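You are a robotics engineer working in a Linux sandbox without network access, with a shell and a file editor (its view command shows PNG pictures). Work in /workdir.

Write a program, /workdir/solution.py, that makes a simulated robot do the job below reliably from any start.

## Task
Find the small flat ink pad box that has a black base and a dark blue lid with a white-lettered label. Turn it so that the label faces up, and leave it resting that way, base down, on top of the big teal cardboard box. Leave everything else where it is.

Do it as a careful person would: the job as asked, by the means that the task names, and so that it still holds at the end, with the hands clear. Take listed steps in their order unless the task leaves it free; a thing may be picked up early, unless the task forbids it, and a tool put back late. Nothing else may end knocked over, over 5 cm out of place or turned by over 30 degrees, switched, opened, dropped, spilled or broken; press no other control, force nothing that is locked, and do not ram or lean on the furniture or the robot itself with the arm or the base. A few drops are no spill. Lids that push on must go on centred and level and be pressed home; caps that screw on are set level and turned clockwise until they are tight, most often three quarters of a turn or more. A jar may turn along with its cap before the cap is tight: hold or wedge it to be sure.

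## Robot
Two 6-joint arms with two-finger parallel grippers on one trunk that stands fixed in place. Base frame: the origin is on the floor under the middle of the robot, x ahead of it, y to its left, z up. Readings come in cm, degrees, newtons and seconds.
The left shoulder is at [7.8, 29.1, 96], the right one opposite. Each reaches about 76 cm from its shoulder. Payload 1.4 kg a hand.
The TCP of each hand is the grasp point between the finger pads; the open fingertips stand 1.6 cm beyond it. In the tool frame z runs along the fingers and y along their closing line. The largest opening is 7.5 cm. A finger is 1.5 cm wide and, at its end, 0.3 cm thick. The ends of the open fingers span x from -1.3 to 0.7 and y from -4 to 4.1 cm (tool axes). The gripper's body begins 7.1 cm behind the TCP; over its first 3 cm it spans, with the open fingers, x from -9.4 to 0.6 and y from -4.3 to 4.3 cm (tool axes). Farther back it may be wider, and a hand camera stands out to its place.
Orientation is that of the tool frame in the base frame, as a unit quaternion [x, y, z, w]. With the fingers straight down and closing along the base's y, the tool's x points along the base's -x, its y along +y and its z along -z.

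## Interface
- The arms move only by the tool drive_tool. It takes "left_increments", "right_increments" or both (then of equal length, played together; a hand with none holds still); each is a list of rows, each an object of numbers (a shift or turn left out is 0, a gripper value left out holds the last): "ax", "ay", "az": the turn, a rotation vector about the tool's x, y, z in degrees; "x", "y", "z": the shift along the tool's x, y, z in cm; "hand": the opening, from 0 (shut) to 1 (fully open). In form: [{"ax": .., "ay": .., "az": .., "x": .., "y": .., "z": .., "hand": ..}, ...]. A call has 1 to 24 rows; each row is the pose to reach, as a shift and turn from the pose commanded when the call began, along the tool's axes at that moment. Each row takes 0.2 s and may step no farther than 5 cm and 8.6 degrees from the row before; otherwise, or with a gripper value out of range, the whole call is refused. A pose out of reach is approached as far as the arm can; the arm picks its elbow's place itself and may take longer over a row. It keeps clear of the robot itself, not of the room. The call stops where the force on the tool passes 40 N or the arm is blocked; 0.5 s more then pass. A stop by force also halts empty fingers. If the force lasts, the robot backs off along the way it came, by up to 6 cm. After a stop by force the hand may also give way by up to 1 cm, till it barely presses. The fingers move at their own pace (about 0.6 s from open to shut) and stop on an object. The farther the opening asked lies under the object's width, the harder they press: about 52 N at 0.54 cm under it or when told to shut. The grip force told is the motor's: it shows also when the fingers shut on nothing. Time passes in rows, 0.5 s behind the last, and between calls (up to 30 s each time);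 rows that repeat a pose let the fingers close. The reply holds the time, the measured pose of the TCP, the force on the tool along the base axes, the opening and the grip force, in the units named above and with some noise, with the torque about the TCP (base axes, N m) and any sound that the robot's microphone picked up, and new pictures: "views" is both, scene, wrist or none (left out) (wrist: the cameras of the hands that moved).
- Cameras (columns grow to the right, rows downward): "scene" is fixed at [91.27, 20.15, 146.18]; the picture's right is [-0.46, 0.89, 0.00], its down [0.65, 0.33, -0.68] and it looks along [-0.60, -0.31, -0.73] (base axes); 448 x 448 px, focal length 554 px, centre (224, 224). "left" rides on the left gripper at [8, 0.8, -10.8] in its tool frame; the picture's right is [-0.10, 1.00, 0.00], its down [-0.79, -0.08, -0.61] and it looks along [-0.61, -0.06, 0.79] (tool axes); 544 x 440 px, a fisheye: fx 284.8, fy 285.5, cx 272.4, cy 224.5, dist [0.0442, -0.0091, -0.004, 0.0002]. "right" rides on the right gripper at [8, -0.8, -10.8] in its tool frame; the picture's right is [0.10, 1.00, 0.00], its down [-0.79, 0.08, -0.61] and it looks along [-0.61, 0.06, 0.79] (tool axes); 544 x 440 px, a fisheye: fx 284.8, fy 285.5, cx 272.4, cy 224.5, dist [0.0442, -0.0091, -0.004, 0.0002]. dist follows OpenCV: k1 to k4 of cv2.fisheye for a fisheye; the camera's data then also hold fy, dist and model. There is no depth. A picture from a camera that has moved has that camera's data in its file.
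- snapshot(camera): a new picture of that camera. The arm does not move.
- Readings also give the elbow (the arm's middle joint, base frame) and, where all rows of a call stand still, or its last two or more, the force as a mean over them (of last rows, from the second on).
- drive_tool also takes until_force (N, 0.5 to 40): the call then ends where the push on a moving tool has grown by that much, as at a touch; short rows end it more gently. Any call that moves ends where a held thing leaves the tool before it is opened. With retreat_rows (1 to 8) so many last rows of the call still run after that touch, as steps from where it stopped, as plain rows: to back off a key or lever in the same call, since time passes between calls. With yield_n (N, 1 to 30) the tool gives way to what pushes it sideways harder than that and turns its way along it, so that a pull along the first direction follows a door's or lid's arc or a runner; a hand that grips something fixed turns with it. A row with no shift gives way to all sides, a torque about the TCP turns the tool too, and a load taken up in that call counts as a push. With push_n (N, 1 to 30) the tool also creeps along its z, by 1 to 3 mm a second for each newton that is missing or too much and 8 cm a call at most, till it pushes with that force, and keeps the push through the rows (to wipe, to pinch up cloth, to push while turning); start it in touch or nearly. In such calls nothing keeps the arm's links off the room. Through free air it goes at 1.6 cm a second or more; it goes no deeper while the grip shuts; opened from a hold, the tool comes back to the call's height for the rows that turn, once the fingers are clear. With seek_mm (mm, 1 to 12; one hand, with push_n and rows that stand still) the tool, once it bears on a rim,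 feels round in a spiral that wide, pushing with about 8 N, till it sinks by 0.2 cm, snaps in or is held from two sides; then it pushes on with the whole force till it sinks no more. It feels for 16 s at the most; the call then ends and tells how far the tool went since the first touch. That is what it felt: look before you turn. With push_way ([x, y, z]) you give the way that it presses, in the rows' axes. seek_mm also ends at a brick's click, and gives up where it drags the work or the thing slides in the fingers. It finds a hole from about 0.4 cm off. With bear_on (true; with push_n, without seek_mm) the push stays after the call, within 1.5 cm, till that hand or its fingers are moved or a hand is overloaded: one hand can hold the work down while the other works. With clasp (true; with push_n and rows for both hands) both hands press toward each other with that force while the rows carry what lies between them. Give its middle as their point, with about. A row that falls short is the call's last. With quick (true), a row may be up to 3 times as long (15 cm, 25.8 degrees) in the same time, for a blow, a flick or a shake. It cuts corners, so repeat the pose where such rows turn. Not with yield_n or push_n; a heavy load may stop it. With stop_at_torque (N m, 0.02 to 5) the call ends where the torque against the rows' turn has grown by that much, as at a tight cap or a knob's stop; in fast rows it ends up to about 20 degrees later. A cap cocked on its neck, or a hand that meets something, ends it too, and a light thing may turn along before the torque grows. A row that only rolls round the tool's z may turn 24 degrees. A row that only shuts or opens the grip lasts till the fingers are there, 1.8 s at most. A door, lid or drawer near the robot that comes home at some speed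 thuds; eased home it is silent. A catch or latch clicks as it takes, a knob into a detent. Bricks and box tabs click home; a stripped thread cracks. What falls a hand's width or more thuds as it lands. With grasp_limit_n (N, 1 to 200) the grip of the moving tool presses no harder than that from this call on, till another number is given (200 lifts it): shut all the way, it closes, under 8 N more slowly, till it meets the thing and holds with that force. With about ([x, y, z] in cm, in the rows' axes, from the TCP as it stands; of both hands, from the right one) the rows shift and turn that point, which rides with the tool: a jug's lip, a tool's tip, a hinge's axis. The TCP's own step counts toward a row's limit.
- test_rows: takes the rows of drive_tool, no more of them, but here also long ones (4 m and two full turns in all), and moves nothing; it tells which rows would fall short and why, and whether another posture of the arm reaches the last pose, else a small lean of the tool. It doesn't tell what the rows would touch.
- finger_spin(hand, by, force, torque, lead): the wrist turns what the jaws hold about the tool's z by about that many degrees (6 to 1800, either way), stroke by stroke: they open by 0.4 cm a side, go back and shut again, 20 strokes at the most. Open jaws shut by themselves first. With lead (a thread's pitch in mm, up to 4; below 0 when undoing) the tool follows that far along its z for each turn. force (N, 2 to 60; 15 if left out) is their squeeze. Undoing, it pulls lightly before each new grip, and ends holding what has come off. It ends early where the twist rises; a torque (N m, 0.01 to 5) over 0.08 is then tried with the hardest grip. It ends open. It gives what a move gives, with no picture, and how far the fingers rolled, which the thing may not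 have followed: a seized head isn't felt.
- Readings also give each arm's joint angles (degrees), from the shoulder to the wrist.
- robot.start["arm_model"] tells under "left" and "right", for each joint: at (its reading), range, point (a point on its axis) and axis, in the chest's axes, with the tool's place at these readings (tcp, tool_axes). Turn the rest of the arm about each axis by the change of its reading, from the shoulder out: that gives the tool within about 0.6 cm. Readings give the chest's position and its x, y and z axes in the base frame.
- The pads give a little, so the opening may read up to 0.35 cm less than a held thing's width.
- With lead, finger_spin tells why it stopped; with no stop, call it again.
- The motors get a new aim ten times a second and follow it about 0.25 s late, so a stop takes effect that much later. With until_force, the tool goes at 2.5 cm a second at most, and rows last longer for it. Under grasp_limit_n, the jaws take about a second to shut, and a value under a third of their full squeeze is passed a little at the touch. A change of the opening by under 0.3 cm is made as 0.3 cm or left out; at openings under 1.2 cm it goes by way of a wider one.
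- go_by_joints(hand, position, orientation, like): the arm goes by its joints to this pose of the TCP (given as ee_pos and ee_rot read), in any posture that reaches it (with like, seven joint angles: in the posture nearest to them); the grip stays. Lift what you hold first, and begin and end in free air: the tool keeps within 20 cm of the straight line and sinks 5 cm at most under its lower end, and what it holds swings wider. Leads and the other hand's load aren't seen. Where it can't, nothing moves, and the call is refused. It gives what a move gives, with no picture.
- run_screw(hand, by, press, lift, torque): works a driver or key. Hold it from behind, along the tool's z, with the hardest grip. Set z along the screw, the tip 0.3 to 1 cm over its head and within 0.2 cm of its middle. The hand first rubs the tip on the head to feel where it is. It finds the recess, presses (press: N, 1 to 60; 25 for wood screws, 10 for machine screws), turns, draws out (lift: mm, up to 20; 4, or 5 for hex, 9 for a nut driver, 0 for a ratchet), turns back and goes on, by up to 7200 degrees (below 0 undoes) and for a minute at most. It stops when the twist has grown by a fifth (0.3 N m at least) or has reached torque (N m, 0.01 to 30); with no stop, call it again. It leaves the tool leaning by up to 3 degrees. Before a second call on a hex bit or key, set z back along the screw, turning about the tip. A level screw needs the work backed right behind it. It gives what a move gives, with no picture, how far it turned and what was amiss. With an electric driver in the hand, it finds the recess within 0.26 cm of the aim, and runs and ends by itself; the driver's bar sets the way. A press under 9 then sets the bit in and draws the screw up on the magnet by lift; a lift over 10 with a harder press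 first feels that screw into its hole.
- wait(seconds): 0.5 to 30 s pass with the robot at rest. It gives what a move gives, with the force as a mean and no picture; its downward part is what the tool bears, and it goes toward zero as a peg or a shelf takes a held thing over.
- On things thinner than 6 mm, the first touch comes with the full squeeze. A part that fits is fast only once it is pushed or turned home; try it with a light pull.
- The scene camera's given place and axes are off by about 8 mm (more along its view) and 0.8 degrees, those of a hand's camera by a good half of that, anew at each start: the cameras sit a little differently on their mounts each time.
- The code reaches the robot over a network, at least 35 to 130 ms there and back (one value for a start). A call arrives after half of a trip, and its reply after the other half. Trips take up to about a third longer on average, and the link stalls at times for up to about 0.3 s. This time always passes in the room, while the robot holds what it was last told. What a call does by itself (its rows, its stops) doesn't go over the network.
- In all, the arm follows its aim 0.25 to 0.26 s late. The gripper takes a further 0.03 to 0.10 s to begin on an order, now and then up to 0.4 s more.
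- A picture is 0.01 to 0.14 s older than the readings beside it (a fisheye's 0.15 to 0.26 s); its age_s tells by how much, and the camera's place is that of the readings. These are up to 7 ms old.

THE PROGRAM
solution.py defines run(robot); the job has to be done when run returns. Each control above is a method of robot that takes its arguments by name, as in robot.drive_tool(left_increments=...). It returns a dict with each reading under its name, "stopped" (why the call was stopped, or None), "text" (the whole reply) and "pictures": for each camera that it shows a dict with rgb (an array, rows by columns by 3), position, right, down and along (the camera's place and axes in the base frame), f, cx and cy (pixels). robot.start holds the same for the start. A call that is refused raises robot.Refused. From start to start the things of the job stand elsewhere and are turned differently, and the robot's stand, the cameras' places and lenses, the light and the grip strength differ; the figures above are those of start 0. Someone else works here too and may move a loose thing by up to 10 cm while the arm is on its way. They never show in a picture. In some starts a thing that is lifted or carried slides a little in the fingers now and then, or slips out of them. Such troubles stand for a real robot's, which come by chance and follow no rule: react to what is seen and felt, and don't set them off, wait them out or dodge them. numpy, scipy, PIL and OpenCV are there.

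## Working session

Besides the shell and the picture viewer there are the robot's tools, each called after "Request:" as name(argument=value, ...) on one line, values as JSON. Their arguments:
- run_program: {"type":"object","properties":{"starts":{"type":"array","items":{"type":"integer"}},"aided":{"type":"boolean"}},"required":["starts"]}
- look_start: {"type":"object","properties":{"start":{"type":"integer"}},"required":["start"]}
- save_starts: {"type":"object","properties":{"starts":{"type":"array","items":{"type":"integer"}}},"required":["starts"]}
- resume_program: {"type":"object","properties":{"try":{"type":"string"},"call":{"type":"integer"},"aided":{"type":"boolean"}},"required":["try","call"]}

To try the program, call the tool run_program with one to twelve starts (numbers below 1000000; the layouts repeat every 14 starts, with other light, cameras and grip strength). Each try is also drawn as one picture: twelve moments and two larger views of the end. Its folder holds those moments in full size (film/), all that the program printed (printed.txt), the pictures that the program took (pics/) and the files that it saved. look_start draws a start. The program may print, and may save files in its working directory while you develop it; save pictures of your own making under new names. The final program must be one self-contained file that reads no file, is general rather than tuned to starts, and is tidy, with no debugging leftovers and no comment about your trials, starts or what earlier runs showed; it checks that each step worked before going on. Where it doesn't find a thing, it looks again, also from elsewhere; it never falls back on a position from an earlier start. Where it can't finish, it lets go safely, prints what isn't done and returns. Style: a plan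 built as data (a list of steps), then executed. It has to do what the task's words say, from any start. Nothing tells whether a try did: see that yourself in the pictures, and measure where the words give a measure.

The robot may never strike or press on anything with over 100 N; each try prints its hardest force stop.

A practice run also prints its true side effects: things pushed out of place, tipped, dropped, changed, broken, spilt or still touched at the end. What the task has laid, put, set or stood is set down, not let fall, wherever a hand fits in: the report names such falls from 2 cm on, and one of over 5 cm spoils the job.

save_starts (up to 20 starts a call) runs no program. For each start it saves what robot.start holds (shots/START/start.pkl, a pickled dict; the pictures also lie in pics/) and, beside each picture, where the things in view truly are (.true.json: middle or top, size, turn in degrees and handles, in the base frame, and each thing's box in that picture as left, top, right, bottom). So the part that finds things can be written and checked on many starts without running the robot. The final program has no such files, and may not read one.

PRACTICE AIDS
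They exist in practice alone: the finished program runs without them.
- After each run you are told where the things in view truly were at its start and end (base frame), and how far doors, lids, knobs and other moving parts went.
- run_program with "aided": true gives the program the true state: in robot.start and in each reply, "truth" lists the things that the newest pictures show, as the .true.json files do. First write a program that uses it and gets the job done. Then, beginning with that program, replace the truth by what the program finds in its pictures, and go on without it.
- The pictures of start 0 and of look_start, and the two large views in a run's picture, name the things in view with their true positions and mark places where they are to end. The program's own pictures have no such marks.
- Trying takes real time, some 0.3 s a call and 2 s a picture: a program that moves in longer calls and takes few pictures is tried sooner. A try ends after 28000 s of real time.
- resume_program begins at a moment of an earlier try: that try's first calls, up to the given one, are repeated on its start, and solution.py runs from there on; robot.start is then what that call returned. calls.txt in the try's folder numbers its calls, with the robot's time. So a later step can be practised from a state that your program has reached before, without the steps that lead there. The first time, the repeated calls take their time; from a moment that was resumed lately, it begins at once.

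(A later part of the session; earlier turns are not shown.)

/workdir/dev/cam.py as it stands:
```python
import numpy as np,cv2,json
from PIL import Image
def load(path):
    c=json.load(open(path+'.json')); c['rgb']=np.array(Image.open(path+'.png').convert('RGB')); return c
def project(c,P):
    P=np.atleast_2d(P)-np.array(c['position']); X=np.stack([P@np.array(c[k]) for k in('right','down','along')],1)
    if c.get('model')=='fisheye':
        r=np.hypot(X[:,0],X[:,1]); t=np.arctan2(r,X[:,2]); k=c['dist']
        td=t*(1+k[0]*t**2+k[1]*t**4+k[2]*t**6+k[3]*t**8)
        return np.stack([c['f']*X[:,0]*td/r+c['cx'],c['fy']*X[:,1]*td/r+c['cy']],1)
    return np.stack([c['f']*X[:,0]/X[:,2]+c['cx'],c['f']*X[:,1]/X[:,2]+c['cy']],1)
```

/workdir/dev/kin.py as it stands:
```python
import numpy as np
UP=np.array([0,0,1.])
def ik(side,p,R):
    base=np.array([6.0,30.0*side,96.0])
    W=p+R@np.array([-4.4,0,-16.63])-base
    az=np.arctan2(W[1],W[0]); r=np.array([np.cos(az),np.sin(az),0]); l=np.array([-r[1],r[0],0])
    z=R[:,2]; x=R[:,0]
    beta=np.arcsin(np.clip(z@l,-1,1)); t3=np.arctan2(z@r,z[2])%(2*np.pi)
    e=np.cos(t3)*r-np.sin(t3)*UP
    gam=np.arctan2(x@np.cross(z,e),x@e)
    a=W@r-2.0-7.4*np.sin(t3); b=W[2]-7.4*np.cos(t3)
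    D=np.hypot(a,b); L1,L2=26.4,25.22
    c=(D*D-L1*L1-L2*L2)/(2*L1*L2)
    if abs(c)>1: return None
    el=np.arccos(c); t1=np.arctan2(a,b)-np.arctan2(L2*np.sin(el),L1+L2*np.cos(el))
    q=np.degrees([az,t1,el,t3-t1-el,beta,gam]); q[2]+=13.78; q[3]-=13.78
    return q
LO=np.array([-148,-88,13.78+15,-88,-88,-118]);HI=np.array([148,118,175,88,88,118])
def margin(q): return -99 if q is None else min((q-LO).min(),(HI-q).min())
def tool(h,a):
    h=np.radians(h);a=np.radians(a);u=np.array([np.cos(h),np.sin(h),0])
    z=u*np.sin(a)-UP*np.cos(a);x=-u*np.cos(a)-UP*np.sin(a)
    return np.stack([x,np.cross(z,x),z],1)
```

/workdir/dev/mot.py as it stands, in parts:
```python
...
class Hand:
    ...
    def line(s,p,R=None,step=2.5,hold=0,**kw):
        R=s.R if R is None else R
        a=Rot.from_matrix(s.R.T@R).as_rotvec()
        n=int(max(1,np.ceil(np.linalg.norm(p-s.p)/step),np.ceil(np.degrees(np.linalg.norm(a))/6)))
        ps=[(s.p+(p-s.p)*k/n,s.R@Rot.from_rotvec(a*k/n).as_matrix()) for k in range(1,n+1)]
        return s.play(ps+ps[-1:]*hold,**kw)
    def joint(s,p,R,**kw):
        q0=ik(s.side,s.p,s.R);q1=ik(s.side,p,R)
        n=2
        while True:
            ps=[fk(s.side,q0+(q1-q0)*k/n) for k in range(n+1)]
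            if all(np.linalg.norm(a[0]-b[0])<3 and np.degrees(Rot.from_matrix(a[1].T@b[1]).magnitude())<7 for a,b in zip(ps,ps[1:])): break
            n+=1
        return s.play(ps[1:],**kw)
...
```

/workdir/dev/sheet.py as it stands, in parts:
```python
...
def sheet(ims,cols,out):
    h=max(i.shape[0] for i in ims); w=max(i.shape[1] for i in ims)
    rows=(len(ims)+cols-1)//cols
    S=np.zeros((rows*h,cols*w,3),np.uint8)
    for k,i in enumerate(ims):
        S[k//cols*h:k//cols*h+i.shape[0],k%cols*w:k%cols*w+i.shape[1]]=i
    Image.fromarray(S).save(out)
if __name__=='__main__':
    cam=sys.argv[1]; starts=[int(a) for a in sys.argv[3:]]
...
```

Request:
run_program(starts=[7], aided=true)

```text
start 7: the program ran to its end; ended at 29 s after 17 calls; force stops 0; side effects: none; picture: runs/004_start7/film.png
truly, at the start (base frame, cm): ink pad case middle [58.3, 9.6, 77.2], turned 45.0 degrees; supply box middle [44.7, -6.9, 79.5], turned -4.0 degrees; kraft gift box middle [38.9, -33.2, 76.5], turned -135.0 degrees; filled resin mould middle [48.8, -24.7, 75.8], turned -135.0 degrees; filled resin mould middle [55.2, -18.4, 75.8], turned -135.0 degrees; clip box middle [60.8, 7.1, 76.7], turned 45.0 degrees; wooden plaque middle [30.4, -42.4, 75.6], turned -135.0 degrees; separated paint bottle middle [38.5, -45.6, 80.0], turned -135.0 degrees; separated paint bottle middle [45.3, -45.3, 80.0], turned -135.0 degrees; paint dish middle [65.4, -20.9, 75.5], turned -45.0 degrees; gift box lid middle [23.0, -52.0, 76.0], turned -135.0 degrees
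truly, at the end (base frame, cm): ink pad case middle [58.4, 7.6, 77.2], turned 50.0 degrees; supply box middle [44.7, -6.9, 79.5], turned -4.0 degrees; filled resin mould middle [55.2, -18.4, 75.8], turned -135.0 degrees; clip box middle [61.7, 6.3, 76.7], turned 50.0 degrees; filled resin mould middle [48.8, -24.7, 75.8], turned -135.0 degrees; wooden plaque middle [30.4, -42.4, 75.6], turned -135.0 degrees; separated paint bottle middle [38.5, -45.6, 80.0], turned -135.0 degrees; water jar middle [71.8, -13.8, 81.0], turned -45.0 degrees; kraft gift box middle [38.9, -33.2, 76.5], turned -135.0 degrees; paint dish middle [65.4, -20.9, 75.5], turned -45.0 degrees; gift box lid middle [23.0, -52.0, 76.0], turned -135.0 degrees; separated paint bottle middle [45.3, -45.3, 80.0], turned -135.0 degrees; paint dauber middle [70.7, -26.9, 79.2], turned -45.0 degrees; wooden rosette middle [28.3, -58.0, 75.4], turned -135.0 degrees; paint pot middle [79.1, -11.8, 75.8], turned -45.0 degrees; picture card middle [79.5, -2.5, 75.0], turned -125.0 degrees
truly, parts that move: paint shaker power switch turns from -7 (shut) to 7 (open) degrees: -7 at the start, -7 to -7 on the way, -7 at the end; glue gun trigger slides from 0 (shut) to 14 (open) mm: -0 at the start, -0 to -0 on the way, -0 at the end; glue gun base power switch turns from -7 (shut) to 7 (open) degrees: -7 at the start, -7 to -7 on the way, -7 at the end; resin lamp start button slides from 0 (shut) to 2 (open) mm: -0 at the start, -0 to -0 on the way, -0 at the end
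]
d8 6.4 p [53.31 14.57 83.23] err [-0.18  0.16  0.03] [-0.1 -0.3 -0.2] F [-1.7, 1.0, 2.1] w 7.5 0.1 [([58.3, 9.6, 77.2], 45.0, 83)]
d4 7.4 p [54.97 12.7  80.18] err [-0.52  0.29 -0.19] [ 0.1  0.9 -0.2] F [-6.1, 0.3, 1.5] w 7.5 0.1 [([58.3, 9.6, 77.2], 45.0, 83)]
d4 8.2 p [55.6  12.36 80.25] err [ 0.11 -0.05 -0.12] [-0.2  0.2  0.1] F [-6.5, 2.0, 2.0] w 7.5 0.1 [([58.3, 9.6, 77.2], 45.0, 83)]
d2 9.0 p [56.25 11.46 78.85] err [-0.24  0.05 -0.1 ] [ 0.1 -0.1 -0.1] F [-6.4, 2.0, 1.7] w 7.5 0.0 [([58.3, 9.6, 77.2], 45.0, 83)]
again 9.8 p [56.88 11.28 79.29] err [ 0.39 -0.13  0.34] [-0.2 -1.  -0.1] F [-5.0, 2.2, 2.1] w 7.5 0.0 [([58.3, 9.6, 77.2], 45.0, 83)]
again 10.5 p [56.66 11.28 79.06] err [ 0.17 -0.13  0.11] [ 0.2 -0.1  0.3] F [-1.1, 0.7, 1.0] w 7.5 0.0 [([58.3, 9.6, 77.2], 45.0, 83)]
at 12.0 p [57.37 11.03 78.56] err [-0.12  0.62  1.02] [0.2 0.8 0.9] F [-11.4, 4.0, 7.6] w 7.5 0.0 [([58.4, 9.4, 77.2], 48.0, 88)]
shut 16.4 p [58.23 10.63 78.49] err [0.74 0.22 0.95] [-0.3 -1.1  0.4] F [-1.6, 0.2, 3.6] w 0.0 17.4 [([58.4, 7.6, 77.2], 50.0, 90)]
lift 18.1 p [55.99 11.39 80.2 ] err [-0.8   0.28 -2.34] [0.6 2.5 0.1] F [-4.9, 0.5, -1.1] w 0.0 16.5 [([58.4, 7.6, 77.2], 50.0, 90)]
lift 19.7 p [56.69 10.8  91.27] err [-0.1  -0.31 -0.27] [ 0.1  0.8 -0.4] F [9.8, -1.7, -0.7] w 0.0 16.7 [([58.4, 7.6, 77.2], 50.0, 90)]
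(np.float64(19.62982361598536), 205)
over 24.6 p [44.93 -6.84 92.27] err [0.23 0.06 1.27] [-1.2 -1.1  0.4] F [3.1, -3.8, 0.5] w 0.0 17.2 [([58.4, 7.6, 77.2], 50.0, 90)]
over 25.6 p [44.58 -6.99 88.09] err [-0.12 -0.09  0.09] [-0.1 -0.5 -0.3] F [3.1, -5.6, 0.8] w 0.0 16.9 [([58.4, 7.6, 77.2], 50.0, 90)]
STOP stopped in row 2 (left hand): the force on the tool changed by as much as was asked; the commanded pose now lies on the row's line, as far along as the tool got
down 26.6 p [44.61 -6.78 88.15] err [-0.09  0.12  2.15] [ 0.4 -0.2 -0.1] F [-2.0, 3.8, 0.1] w 0.0 16.6 [([58.4, 7.6, 77.2], 50.0, 90)]
clock: 26.6
left_ee_pos: [44.61, -6.78, 88.15]
left_ee_rot: [0.923, 0.203, 0.32, -0.073]
left_force: [-2.0, 3.8, 0.1]
left_wrist_torque: [0.01, -0.03, -0.01]
left_width: 0.0
left_finger_force: 16.6
left_joint angles: [58.5, 58.2, 0.0, 54.9, 61.9, 128.0, -98.4]
left_elbow: [18.81, 9.2, 109.89]
right_
open 27.8 p [44.57 -6.89 88.29] err [-0.13  0.01  2.29] [ 0.7  0.1 -0.5] F [-3.7, 9.1, 0.0] w 7.5 0.0 [([58.4, 7.6, 77.2], 50.0, 90)]
up 29.0 p [44.56 -7.02 94.71] err [-0.14 -0.12  8.71] [ 0.3 -0.2 -0.5] F [-4.8, 10.9, -1.1] w 7.5 0.0 [([58.4, 7.6, 77.2], 50.0, 90)]
```

```bash
cd /workdir; ls runs/004_start7/pics | grep png | tr '\n' ' '; python3 - <<'E'
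import sys;sys.path.insert(0,'dev')
from cam import *; from sheet import sheet
from kin import *
import itertools
ims=[]
h=np.radians(-45);u=np.array([np.cos(h),np.sin(h),0]);n=-u*np.cos(.122)+UP*np.sin(.122);l=np.cross(UP,u);w=np.cross(n,l)
C=np.array([58.3,9.6,77.2])
for k in (2,3,5,6,9,10):
    c=load(f'runs/004_start7/pics/{k:03d}_left');im=c['rgb'].copy()
    P=project(c,[C+n*.85+l*a*3.1+w*b*2.2 for a,b in((1,1),(1,-1),(-1,-1),(-1,1))])
    cv2.polylines(im,[P.round().astype(np.int32)],True,(0,255,0),1);ims.append(im)
sheet(ims,3,'dev/a.png')
E
```

```text
000_left.png 000_right.png 000_scene.png 002_left.png 002_scene.png 003_left.png 003_scene.png 004_left.png 004_scene.png 005_left.png 005_scene.png 006_left.png 006_scene.png 009_left.png 009_scene.png 010_left.png 010_scene.png 011_left.png 011_scene.png 012_left.png 012_scene.png 013_left.png 013_scene.png 014_left.png 014_scene.png 016_left.png 016_scene.png 017_left.png 017_scene.png 
```

View /workdir/dev/a.png

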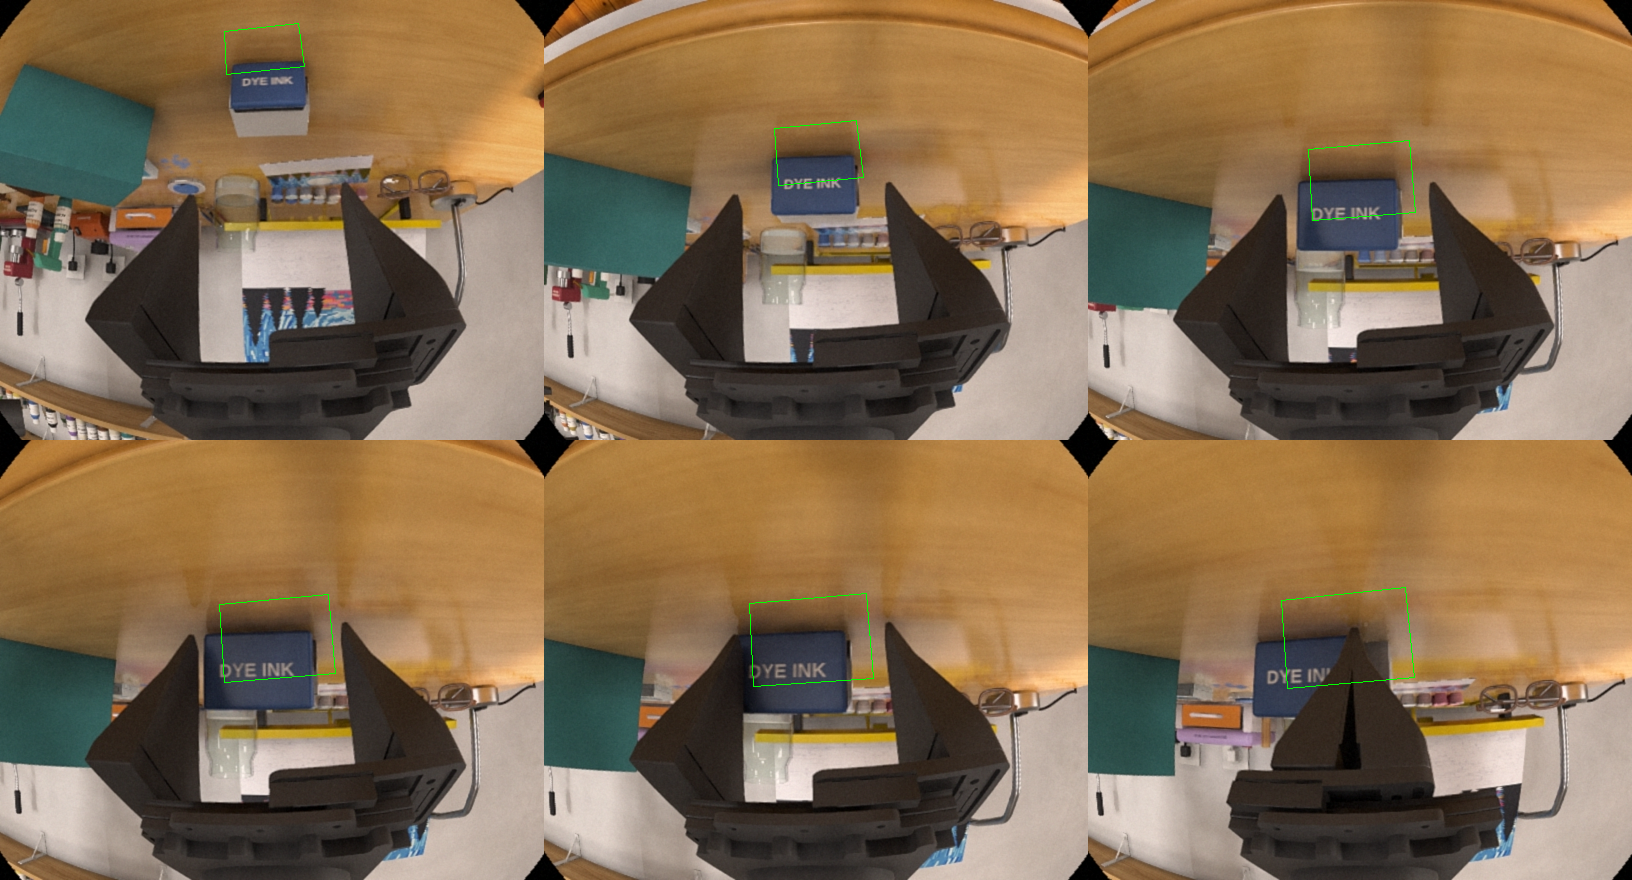

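```bash
cd /workdir; python3 - <<'E'
import sys;sys.path.insert(0,'dev')
from cam import *; from sheet import sheet
ims=[]
for k,(x,y) in ((2,(270,100)),(6,(270,215)),(9,(270,215)),(11,(220,130))):
    c=load(f'runs/004_start7/pics/{k:03d}_left');im=c['rgb'][y-60:y+65,x-95:x+95]
    im=(255*(im/255.)**0.6).astype(np.uint8)
    ims.append(cv2.resize(im,None,fx=4,fy=4,interpolation=cv2.INTER_CUBIC))
sheet(ims,2,'dev/a.png')
E
```

```text
(no output)
```

View /workdir/dev/a.png

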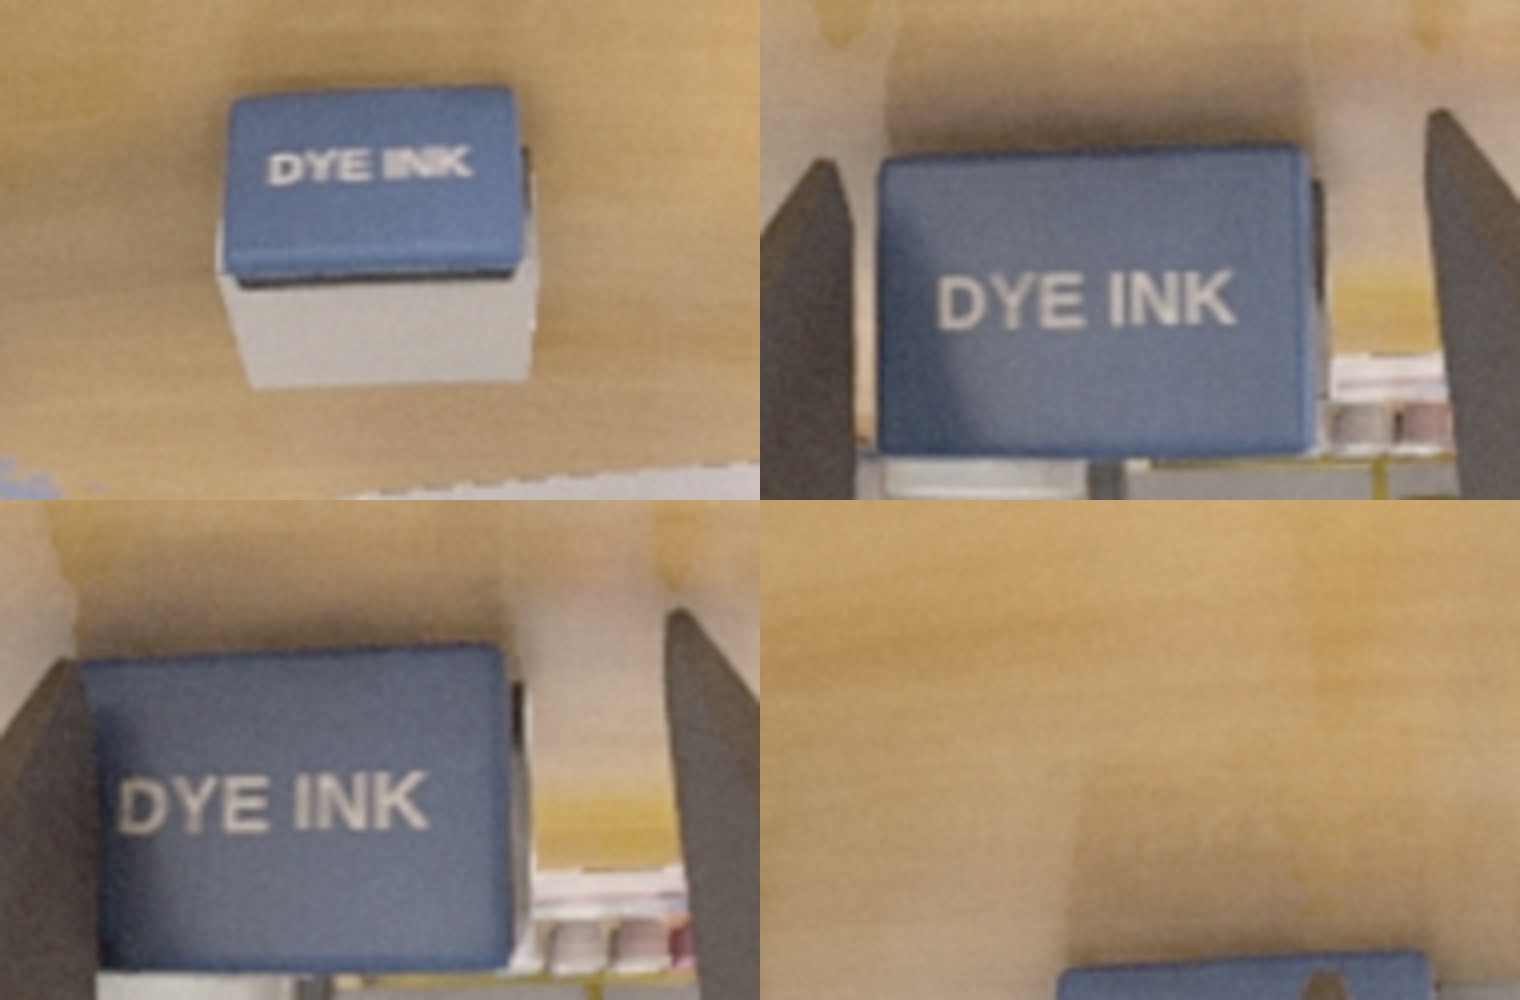

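```bash
cd /workdir
cat > solution.py <<'E'
import sys; sys.path.insert(0,'/workdir/dev')
from mot import *
import pickle
def run(robot):
    T=robot.start['truth']
    pad=[x for x in T if x['name']=='ink pad case' and x['tilt']>50][0]; box=[x for x in T if x['name']=='supply box'][0]
    L=Hand(robot,'left');Rr=Hand(robot,'right')
    if pad['yaw']>100: L,Rr=Rr,L
    Rr.joint(np.array([24,33*Rr.side,103.]),tool(0,0))
    log=[]
    def keep(tag): log.append((tag,L.name,L.r))
    h=pad['yaw']-90;a=46
    R=tool(h,a);u=np.array([np.cos(np.radians(h)),np.sin(np.radians(h)),0]);n=-u*np.cos(.122)+UP*np.sin(.122)
    g=np.array(pad['centre'])+n*1.15+UP*0.2
    p=g-u*5+UP*15; L.joint(p,R,views='wrist');keep('hi')
    for d in (9,4.5):
        p=g-R[:,2]*d; L.line(p,R,views='wrist');keep(f'd{d}')
    p=g-u*5+UP*15; L.line(p,R)
    c=np.array(box['centre'])+UP*(4.5+2.0)
    best=max((min(margin(ik(L.side,c+UP*k,tool(y,a-83))) for k in (3,6)),y) for y in range(0,360,5))
    if best[0]>3:
        L.joint(c+UP*6,tool(best[1],a-83),views='wrist');keep('over')
        L.line(c+UP*3,tool(best[1],a-83),views='wrist');keep('over2')
    pickle.dump((robot.start,log),open('log.pkl','wb'))
E
```

```text
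(no output)
```

Request:
run_program(starts=[0,3,8,10,15,20], aided=true)

```text
start 0: the program ran to its end; ended at 9 s after 5 calls; force stops 0; side effects: none; picture: runs/005_start0/film.png
truly, at the start (base frame, cm): ink pad case middle [43.4, 12.3, 77.2], turned 135.0 degrees; supply box middle [65.8, -12.1, 79.5], turned 45.0 degrees; ink pad case middle [34.0, 16.9, 75.8], turned 45.0 degrees; clip box middle [46.0, 14.8, 76.7], turned 135.0 degrees; picture card middle [55.5, 33.6, 75.0], turned -35.0 degrees; reading glasses middle [44.2, 46.3, 77.1], turned -25.0 degrees; water jar middle [66.8, 25.8, 81.0], turned 45.0 degrees; paint pot middle [57.9, 41.2, 75.7], turned 45.0 degrees; paint pot middle [59.7, 39.2, 75.7], turned 45.0 degrees; paint pot middle [56.2, 43.2, 75.7], turned 45.0 degrees; paint pot middle [61.4, 37.2, 75.7], turned 45.0 degrees; paint pot middle [54.5, 45.2, 75.7], turned 45.0 degrees; paint pot middle [63.2, 35.2, 75.8], turned 45.0 degrees; gooseneck lamp power switch middle [38.4, 56.1, 78.7], turned to -7.0 degrees (shut -7.0, open 7.0)
truly, at the end (base frame, cm): ink pad case middle [43.4, 12.3, 77.2], turned 135.0 degrees; supply box middle [65.8, -12.1, 79.5], turned 45.0 degrees; clip box middle [46.0, 14.8, 76.7], turned 135.0 degrees; ink pad case middle [34.0, 16.9, 75.8], turned 45.0 degrees; picture card middle [55.5, 33.6, 75.0], turned -35.0 degrees; water jar middle [66.8, 25.8, 81.0], turned 45.0 degrees; reading glasses middle [44.2, 46.3, 77.1], turned -25.0 degrees; filled resin mould middle [71.4, 9.2, 75.8], turned -45.0 degrees; gooseneck lamp power switch middle [38.4, 56.1, 78.7], turned to -7.0 degrees (shut -7.0, open 7.0); gooseneck lamp middle [49.2, 60.5, 88.8],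 turned -45.0 degrees; paint pot middle [64.8, 33.1, 75.8], turned 45.0 degrees; paint pot middle [63.2, 35.2, 75.8], turned 45.0 degrees; paint dish middle [73.9, 19.4, 75.5], turned 45.0 degrees; paint pot middle [61.4, 37.2, 75.7], turned 45.0 degrees; paint pot middle [59.7, 39.2, 75.7], turned 45.0 degrees; paint pot middle [57.9, 41.2, 75.7], turned 45.0 degrees
truly, parts that move: gooseneck lamp power switch turns from -7 (shut) to 7 (open) degrees: -7 at the start, -7 to -7 on the way, -7 at the end

start 3: the program ran to its end; ended at 9 s after 5 calls; force stops 0; side effects: none; picture: runs/005_start3/film.png
truly, at the start (base frame, cm): ink pad case middle [61.8, -1.0, 77.2], turned 45.0 degrees; supply box middle [51.2, -7.6, 79.5], turned 158.0 degrees; filled resin mould middle [52.3, -35.4, 75.8], turned -135.0 degrees; filled resin mould middle [58.7, -29.0, 75.8], turned -135.0 degrees; kraft gift box middle [42.4, -43.8, 76.5], turned -135.0 degrees; clip box middle [64.3, -3.5, 76.7], turned 45.0 degrees
truly, at the end (base frame, cm): ink pad case middle [61.8, -1.0, 77.2], turned 45.0 degrees; supply box middle [51.2, -7.6, 79.5], turned 158.0 degrees; clip box middle [64.3, -3.5, 76.7], turned 45.0 degrees; ink pad case middle [69.6, 20.9, 75.8], turned -45.0 degrees; kraft gift box middle [42.4, -43.8, 76.5], turned -135.0 degrees; picture card middle [83.1, -13.1, 75.0], turned -125.0 degrees; water jar middle [75.3, -24.4, 81.0], turned -45.0 degrees; wooden plaque middle [33.9, -53.0, 75.6], turned -135.0 degrees; filled resin mould middle [58.7, -29.0, 75.8], turned -135.0 degrees; separated paint bottle middle [42.1, -56.2, 80.0], turned -135.0 degrees; filled resin mould middle [52.3, -35.4, 75.8], turned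 -135.0 degrees; paint pot middle [82.7, -22.4, 75.8], turned -45.0 degrees; gift box lid middle [26.5, -62.6, 76.0], turned -135.0 degrees; paint pot middle [84.7, -20.7, 75.8], turned -45.0 degrees; paint dish middle [68.9, -31.5, 75.5], turned -45.0 degrees; paint pot middle [86.7, -19.0, 75.7], turned -45.0 degrees

start 8: the program ran to its end; ended at 15 s after 7 calls; force stops 0; side effects: none; picture: runs/005_start8/film.png
truly, at the start (base frame, cm): ink pad case middle [58.3, 2.5, 77.2], turned 45.0 degrees; supply box middle [46.5, -8.7, 79.5], turned 156.0 degrees; filled resin mould middle [48.8, -31.8, 75.8], turned -135.0 degrees; kraft gift box middle [38.9, -40.3, 76.5], turned -135.0 degrees; filled resin mould middle [55.2, -25.4, 75.8], turned -135.0 degrees; clip box middle [60.8, 0.0, 76.7], turned 45.0 degrees; wooden plaque middle [30.4, -49.5, 75.6], turned -135.0 degrees; separated paint bottle middle [38.6, -52.7, 80.0], turned -135.0 degrees; paint dish middle [65.4, -27.9, 75.5], turned -45.0 degrees; separated paint bottle middle [45.3, -52.3, 80.0], turned -135.0 degrees
truly, at the end (base frame, cm): ink pad case middle [58.3, 2.5, 77.2], turned 45.0 degrees; supply box middle [46.5, -8.7, 79.5], turned 156.0 degrees; clip box middle [60.8, 0.0, 76.7], turned 45.0 degrees; filled resin mould middle [55.2, -25.4, 75.8], turned -135.0 degrees; filled resin mould middle [48.8, -31.8, 75.8], turned -135.0 degrees; water jar middle [71.8, -20.8, 81.0], turned -45.0 degrees; paint dish middle [65.4, -27.9, 75.5], turned -45.0 degrees; kraft gift box middle [38.9, -40.3, 76.5], turned -135.0 degrees; wooden plaque middle [30.4, -49.5, 75.6], turned -135.0 degrees; separated paint bottle middle [38.6, -52.7, 80.0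], turned -135.0 degrees; picture card middle [79.6, -9.5, 75.0], turned -125.0 degrees; separated paint bottle middle [45.3, -52.3, 80.0], turned -135.0 degrees; paint pot middle [79.1, -18.8, 75.8], turned -45.0 degrees; paint dauber middle [70.7, -33.9, 79.2], turned -45.0 degrees; gift box lid middle [23.0, -59.0, 76.0], turned -135.0 degrees; paint pot middle [81.2, -17.1, 75.8], turned -45.0 degrees

start 10: the program ran to its end; ended at 15 s after 7 calls; force stops 0; side effects: none; picture: runs/005_start10/film.png
truly, at the start (base frame, cm): ink pad case middle [61.8, 6.1, 77.2], turned 45.0 degrees; supply box middle [50.5, -1.8, 79.5], turned -86.0 degrees; filled resin mould middle [52.3, -28.3, 75.8], turned -135.0 degrees; kraft gift box middle [42.4, -36.8, 76.5], turned -135.0 degrees; filled resin mould middle [58.7, -21.9, 75.8], turned -135.0 degrees; wooden plaque middle [34.0, -45.9, 75.6], turned -135.0 degrees; clip box middle [64.3, 3.6, 76.7], turned 45.0 degrees; separated paint bottle middle [42.1, -49.1, 80.0], turned -135.0 degrees; separated paint bottle middle [48.8, -48.8, 80.0], turned -135.0 degrees
truly, at the end (base frame, cm): ink pad case middle [61.8, 6.1, 77.2], turned 45.0 degrees; supply box middle [50.5, -1.8, 79.5], turned -86.0 degrees; clip box middle [64.3, 3.6, 76.7], turned 45.0 degrees; filled resin mould middle [58.7, -21.9, 75.8], turned -135.0 degrees; filled resin mould middle [52.3, -28.3, 75.8], turned -135.0 degrees; water jar middle [75.3, -17.3, 81.0], turned -45.0 degrees; wooden plaque middle [34.0, -45.9, 75.6], turned -135.0 degrees; paint dish middle [69.0, -24.4, 75.5], turned -45.0 degrees; kraft gift box middle [42.4, -36.8, 76.5], turned -135.0 degrees; separated paint bottle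 middle [42.1, -49.1, 80.0], turned -135.0 degrees; gift box lid middle [26.5, -55.5, 76.0], turned -135.0 degrees; picture card middle [83.1, -6.0, 75.0], turned -125.0 degrees; ink pad case middle [70.3, 27.3, 75.8], turned -45.0 degrees; separated paint bottle middle [48.8, -48.8, 80.0], turned -135.0 degrees; paint pot middle [82.7, -15.3, 75.8], turned -45.0 degrees; paint pot middle [84.7, -13.6, 75.8], turned -45.0 degrees

start 15: the program ran to its end; ended at 9 s after 5 calls; force stops 0; side effects: none; picture: runs/005_start15/film.png
truly, at the start (base frame, cm): ink pad case middle [64.4, 13.0, 77.2], turned 90.0 degrees; supply box middle [58.9, -11.8, 79.5], turned -31.0 degrees; ink pad case middle [61.0, 28.0, 75.8], turned 0.0 degrees; clip box middle [68.0, 13.0, 76.7], turned 90.0 degrees
truly, at the end (base frame, cm): ink pad case middle [64.4, 13.0, 77.2], turned 90.0 degrees; supply box middle [58.9, -11.8, 79.5], turned -31.0 degrees; clip box middle [68.0, 13.0, 76.7], turned 90.0 degrees; ink pad case middle [61.0, 28.0, 75.8], turned 0.0 degrees; picture card middle [88.0, 19.5, 75.0], turned -80.0 degrees; water jar middle [90.5, 6.0, 81.0], turned 0.0 degrees; filled resin mould middle [82.0, -9.0, 75.8], turned -90.0 degrees; paint pot middle [94.3, 12.6, 75.8], turned 0.0 degrees; paint pot middle [94.6, 15.3, 75.8], turned 0.0 degrees; paint pot middle [94.7, 17.9, 75.7], turned 0.0 degrees; paint dish middle [91.0, -3.5, 75.5], turned 0.0 degrees; reading glasses middle [89.0, 36.5, 77.1], turned -70.0 degrees; paint pot middle [94.9, 20.5, 75.7], turned 0.0 degrees; paint pot middle [95.1, 23.2, 75.7], turned 0.0 degrees; filled resin mould middle [82.0, -18.0, 75.8], turned -90.0 degrees; paint pot middle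 [95.3, 25.8, 75.7], turned 0.0 degrees

start 20: the program ran to its end; ended at 15 s after 7 calls; force stops 0; side effects: none; picture: runs/005_start20/film.png
truly, at the start (base frame, cm): ink pad case middle [65.4, 9.6, 77.2], turned 45.0 degrees; supply box middle [44.3, -1.3, 79.5], turned 110.0 degrees; kraft gift box middle [46.0, -33.2, 76.5], turned -135.0 degrees; filled resin mould middle [55.9, -24.7, 75.8], turned -135.0 degrees; wooden plaque middle [37.5, -42.4, 75.6], turned -135.0 degrees; ink pad case middle [68.0, 17.1, 75.8], turned -45.0 degrees; filled resin mould middle [62.2, -18.4, 75.8], turned -135.0 degrees; clip box middle [67.9, 7.1, 76.7], turned 45.0 degrees; separated paint bottle middle [45.6, -45.6, 80.0], turned -135.0 degrees
truly, at the end (base frame, cm): ink pad case middle [65.4, 9.6, 77.2], turned 45.0 degrees; supply box middle [44.3, -1.3, 79.5], turned 110.0 degrees; filled resin mould middle [62.2, -18.4, 75.8], turned -135.0 degrees; clip box middle [67.9, 7.1, 76.7], turned 45.0 degrees; filled resin mould middle [55.9, -24.7, 75.8], turned -135.0 degrees; wooden plaque middle [37.5, -42.4, 75.6], turned -135.0 degrees; gift box lid middle [30.1, -52.0, 76.0], turned -135.0 degrees; ink pad case middle [68.0, 17.1, 75.8], turned -45.0 degrees; separated paint bottle middle [45.6, -45.6, 80.0], turned -135.0 degrees; kraft gift box middle [46.0, -33.2, 76.5], turned -135.0 degrees; paint dish middle [72.5, -20.9, 75.5], turned -45.0 degrees; water jar middle [78.8, -13.8, 81.0], turned -45.0 degrees; separated paint bottle middle [52.3, -45.3, 80.0], turned -135.0 degrees; wooden rosette middle [35.4, -58.0, 75.4], turned -135.0 degrees; badge front middle [20.5, -60.1, 75.4], turned -135.0 degrees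; badge front middle [24.7, -64.3, 75.4], turned -135.0 degrees
```

```bash
cd /workdir; python3 - <<'E'
import sys,pickle;sys.path.insert(0,'dev')
from cam import *; from sheet import sheet
ims=[]
for s in (0,3,8,10,15,20):
    st,log=pickle.load(open(f'runs/005_start{s}/log.pkl','rb'))
    row=[r['pictures'][n]['rgb'] for t,n,r in log if t in('hi','d4.5','over2')]
    ims+=[cv2.resize(i,None,fx=.55,fy=.55,interpolation=cv2.INTER_AREA) for i in row]+[np.zeros((10,10,3),np.uint8)]*(3-len(row))
sheet(ims,6,'dev/a.png')
E
```

```text
(no output)
```

View /workdir/dev/a.png

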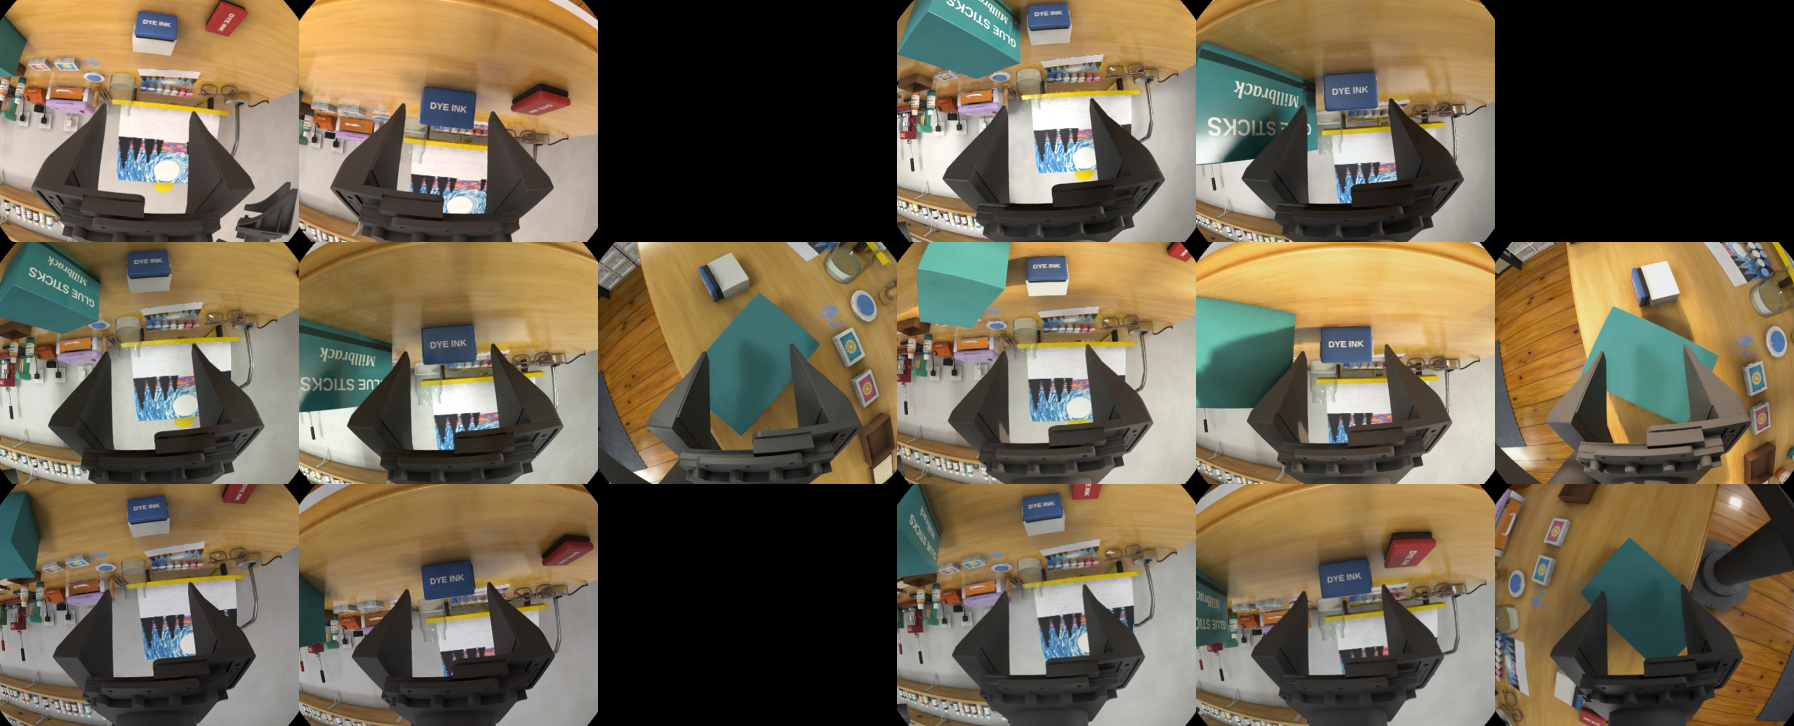

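```bash
cd /workdir
cat > dev/vis.py <<'E'
import itertools
import numpy as np, cv2
from scipy.optimize import least_squares
from scipy.spatial.transform import Rotation
UP=np.array([0,0,1.])
def unit(v): return v/np.linalg.norm(v,axis=-1,keepdims=True)
def turn(v): return Rotation.from_rotvec(v).as_matrix()
class View:
    def __init__(s,pic):
        s.rgb=cv2.GaussianBlur(pic['rgb'].astype(np.float32),(0,0),0.6)
        s.origin=np.array(pic['position'],float)
        s.axes=Rotation.from_matrix(np.stack([pic[k] for k in('right','down','along')],1)).as_matrix()
        s.focal=np.array([pic['f'],pic.get('fy',pic['f'])]); s.centre=np.array([pic['cx'],pic['cy']])-0.5
        s.dist=np.array(pic['dist']) if pic.get('model')=='fisheye' else None
    def project(s,P):
        X=(np.atleast_2d(P)-s.origin)@s.axes
        if s.dist is None: return X[:,:2]/X[:,2:]*s.focal+s.centre
        r=np.hypot(X[:,0],X[:,1])+1e-9; t=np.arctan2(r,X[:,2])
        td=t*(1+np.polyval([*s.dist[::-1],0],t*t))
        return X[:,:2]*(td/r)[:,None]*s.focal+s.centre
    def rays(s,px):
        m=(np.atleast_2d(px)-s.centre)/s.focal
        if s.dist is None: return unit(np.c_[m,np.ones(len(m))])@s.axes.T
        td=np.linalg.norm(m,axis=1)+1e-9;t=td.copy()
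        for _ in range(6): t=td/(1+np.polyval([*s.dist[::-1],0],t*t))
        return np.c_[m*(np.sin(t)/td)[:,None],np.cos(t)]@s.axes.T
def rounded(lo,hi,r):
    lo,hi=np.array(lo,float),np.array(hi,float);P=[]
    for sg in itertools.product((-1,1),repeat=3):
        sg=np.array(sg);c=np.where(sg>0,hi-r,lo+r)
        for d in itertools.product((0,1),repeat=3):
            if any(d): P.append(c+r*sg*unit(np.array(d,float)))
    return np.unique(np.array(P),axis=0)
def outline(v,body,p,R,spacing=3.0):
    W=body@R.T+p;X=W-v.origin;c=unit(X.mean(0));e1=unit(np.cross(v.axes[:,1],c));e2=np.cross(c,e1)
    flat=np.c_[X@e1,X@e2]/(X@c)[:,None]
    idx=cv2.convexHull(flat.astype(np.float32),returnPoints=False)[:,0]
    px=v.project(W[idx]);pts=[];tan=[]
    for k in range(len(idx)):
        a,b=body[idx[k-1]],body[idx[k]]
        n=int(np.linalg.norm(px[k]-px[k-1])/spacing)
        if n>=2:
            pts.append(a+np.outer((np.arange(n)+.5)/n,b-a));tan.append(np.tile(unit(b-a),(n,1)))
    pts,tan=np.vstack(pts),np.vstack(tan)
    at=v.project(pts@R.T+p);t=unit(v.project((pts+0.01*tan)@R.T+p)-at)
    return pts,at,np.c_[t[:,1],-t[:,0]]
def sample(img,px):
    return cv2.remap(img,px[...,0].astype(np.float32),px[...,1].astype(np.float32),cv2.INTER_LINEAR,borderMode=cv2.BORDER_REPLICATE)
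def edges(member,linear,at,nrm,reach):
    t=np.arange(-reach-3,reach+3.01,0.5)
    px=at[:,None]+t[None,:,None]*nrm[:,None]
    side=nrm[:,None,::-1]*[1,-1]
    m=sum(sample(member,px+k*side) for k in(-1,0,1))/3
    f=sum(sample(linear,px+k*side) for k in(-1,0,1))/3
    kern=np.r_[np.ones(6),0,-np.ones(6)]/6
    sc=np.lib.stride_tricks.sliding_window_view(m,13,axis=1)@kern
    k=np.argmax(sc*(1-0.3*(t[6:-6]/reach)**2),1);rows=np.arange(len(at))
    strength=sc[rows,k]
    w=f[rows[:,None],k[:,None]+np.arange(13)]
    inner,outer=w[:,:2].mean(1),w[:,-2:].mean(1)
    frac=np.clip((w-outer[:,None])/(inner-outer+1e-6)[:,None],0,1)
    off=t[k]+0.5*frac.sum(1)-0.25
    return off,strength
def blue(rgb):
    r,g,b=rgb[...,0],rgb[...,1],rgb[...,2]
    return np.clip(np.minimum((b-r)/(b+r+20)/0.16,(b-g)/(b+g+20)/0.10),0,1),b-r
def teal(rgb):
    r,g,b=rgb[...,0],rgb[...,1],rgb[...,2]
    return np.clip(np.minimum((g-r)/(g+r+20)/0.18,(0.13-(b-g)/(b+g+20))/0.05),0,1),g-r
LID=rounded((-3.1,-2.2,0.1),(3.1,2.2,0.85),0.2)
BOX=rounded((-7.5,-5,-4.5),(7.5,5,4.5),0.0)
E
cat > dev/err.py <<'E'
import sys,pickle;sys.path.insert(0,'dev')
from vis import *; from sheet import sheet
np.set_printoptions(precision=2,suppress=True,linewidth=200)
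def truth(st):
    T=st['truth']
    pad=[x for x in T if x['name']=='ink pad case' and x['tilt']>50][0]; box=[x for x in T if x['name']=='supply box'][0]
    Rp=turn(UP*np.radians(pad['yaw']))@turn([-np.radians(pad['tilt']),0,0])
    return (np.array(pad['centre']),Rp),(np.array(box['centre']),turn(UP*np.radians(box['yaw'])))
if __name__=='__main__':
  ims=[]
  for s in (0,3,8,10,15,20):
    st,log=pickle.load(open(f'runs/005_start{s}/log.pkl','rb'))
    pad,box=truth(st)
    for tag,n,r in log[:3]:
        v=View(r['pictures'][n]);tcp=np.array(r[n+'_ee_pos']);Rt=Rotation.from_quat(r[n+'_ee_rot']).as_matrix()
        m,lin=blue(v.rgb)
        N,lab,stats,cen=cv2.connectedComponentsWithStats((m>.7).astype(np.uint8))
        c=v.project(pad[0])[0];k=min((k for k in range(1,N) if stats[k,4]>1200),key=lambda k:np.linalg.norm(cen[k]-c))
        p=v.origin+v.rays(cen[k])[0]*np.linalg.norm(pad[0]-v.origin);R=pad[1]
        for reach in (12,6,3,3):
            pts,at,nrm=outline(v,LID,p,R);off,stg=edges(m,lin,at,nrm,reach);ok=stg>.35
            tg=at+off[:,None]*nrm
            def res(x): return np.r_[((v.project(pts[ok]@(turn(x[3:])@R).T+p+x[:3])-tg[ok])*nrm[ok]).sum(1),x[3:]/.1]
            o=least_squares(res,np.zeros(6),loss='cauchy',f_scale=reach/6);p=p+o.x[:3];R=turn(o.x[3:])@R
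        E=pad[1]@R.T; t=E@(tcp-p)+pad[0]-tcp
        print(s,tag,'rot err in tool',Rt.T@Rotation.from_matrix(E).as_rotvec(degrees=True),'tcp err in tool',Rt.T@t,'base',t,'rms',np.median(abs(o.fun)).round(2),ok.mean().round(2))
        im=cv2.resize(r['pictures'][n]['rgb'],None,fx=3,fy=3,interpolation=cv2.INTER_CUBIC)
        for a in tg[ok]: cv2.circle(im,tuple(((a+.5)*3-.5).round().astype(int)),1,(0,255,0),-1)
        cx,cy=(v.project(p)[0]*3).astype(int);ims.append(cv2.copyMakeBorder(im,200,200,200,200,0)[cy+70:cy+330,cx+25:cx+375])
  sheet(ims[::3]+ims[2::3],4,'dev/a.png')
E
python3 dev/err.py
```

```text
0 hi rot err in tool [ 0.18 -0.15 -1.43] tcp err in tool [ 0.49 -0.09  0.41] base [ 0.03 -0.09 -0.63] rms 0.07 1.0
0 d9 rot err in tool [ 0.05  2.18 -1.82] tcp err in tool [-0.31 -0.11  0.5 ] base [ 0.49  0.33 -0.12] rms 0.05 1.0
0 d4.5 rot err in tool [ 0.81  3.01 -1.56] tcp err in tool [ 0.28 -0.12  0.57] base [ 0.23  0.06 -0.6 ] rms 0.11 0.97
3 hi rot err in tool [ 0.55 -1.36 -1.28] tcp err in tool [-0.75 -1.01 -0.39] base [-0.54 -0.89  0.81] rms 0.05 1.0
3 d9 rot err in tool [ 0.76  0.8  -0.46] tcp err in tool [-1.83 -0.88 -0.35] base [ 0.09 -1.34  1.57] rms 0.07 1.0
3 d4.5 rot err in tool [-0.17  3.47 -0.99] tcp err in tool [-1.54 -0.59 -0.57] base [ 0.06 -0.9   1.5 ] rms 0.09 0.95
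8 hi rot err in tool [-1.01 -0.31 -1.56] tcp err in tool [-0.41 -0.43  0.39] base [ 0.1  -0.7   0.02] rms 0.07 1.0
8 d9 rot err in tool [-1.04  3.34 -1.4 ] tcp err in tool [-1.18 -0.48  0.4 ] base [ 0.44 -1.12  0.57] rms 0.07 1.0
8 d4.5 rot err in tool [-1.86  6.63 -1.86] tcp err in tool [-0.73 -0.21  0.25] base [ 0.34 -0.64  0.35] rms 0.12 0.96
10 hi rot err in tool [-0.42  1.36 -3.66] tcp err in tool [ 0.29 -0.28 -0.33] base [-0.51  0.11  0.02] rms 0.11 1.0
10 d9 rot err in tool [ 1.12  5.2  -3.1 ] tcp err in tool [-0.72  0.02 -0.32] base [ 0.2  -0.17  0.74] rms 0.14 1.0
10 d4.5 rot err in tool [ 0.2   6.99 -3.74] tcp err in tool [-0.06  0.1  -0.71] base [-0.25  0.4   0.54] rms 0.1 0.96
15 hi rot err in tool [ 0.27 -1.76  1.58] tcp err in tool [ 0.1  -0.33 -1.19] base [-0.92 -0.32  0.77] rms 0.05 1.0
15 d9 rot err in tool [-0.6   1.42  1.61] tcp err in tool [-0.91 -0.24 -1.08] base [-0.18 -0.22  1.4 ] rms 0.06 1.0
15 d4.5 rot err in tool [-1.3   3.62  1.53] tcp err in tool [-0.39 -0.43 -1.4 ] base [-0.72 -0.44  1.26] rms 0.11 0.93
20 hi rot err in tool [-0.63 -1.13  2.91] tcp err in tool [ 0.11 -0.25 -1.21] base [-0.85  0.48  0.77] rms 0.07 1.0
20 d9 rot err in tool [-1.17  1.5   2.94] tcp err in tool [-0.84 -0.23 -1.33] base [-0.44  0.1   1.52] rms 0.05 1.0
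20 d4.5 rot err in tool [-2.74  3.8   2.26] tcp err in tool [-0.44 -0.05 -1.59] base [-0.62  0.57  1.43] rms 0.1 0.92
```

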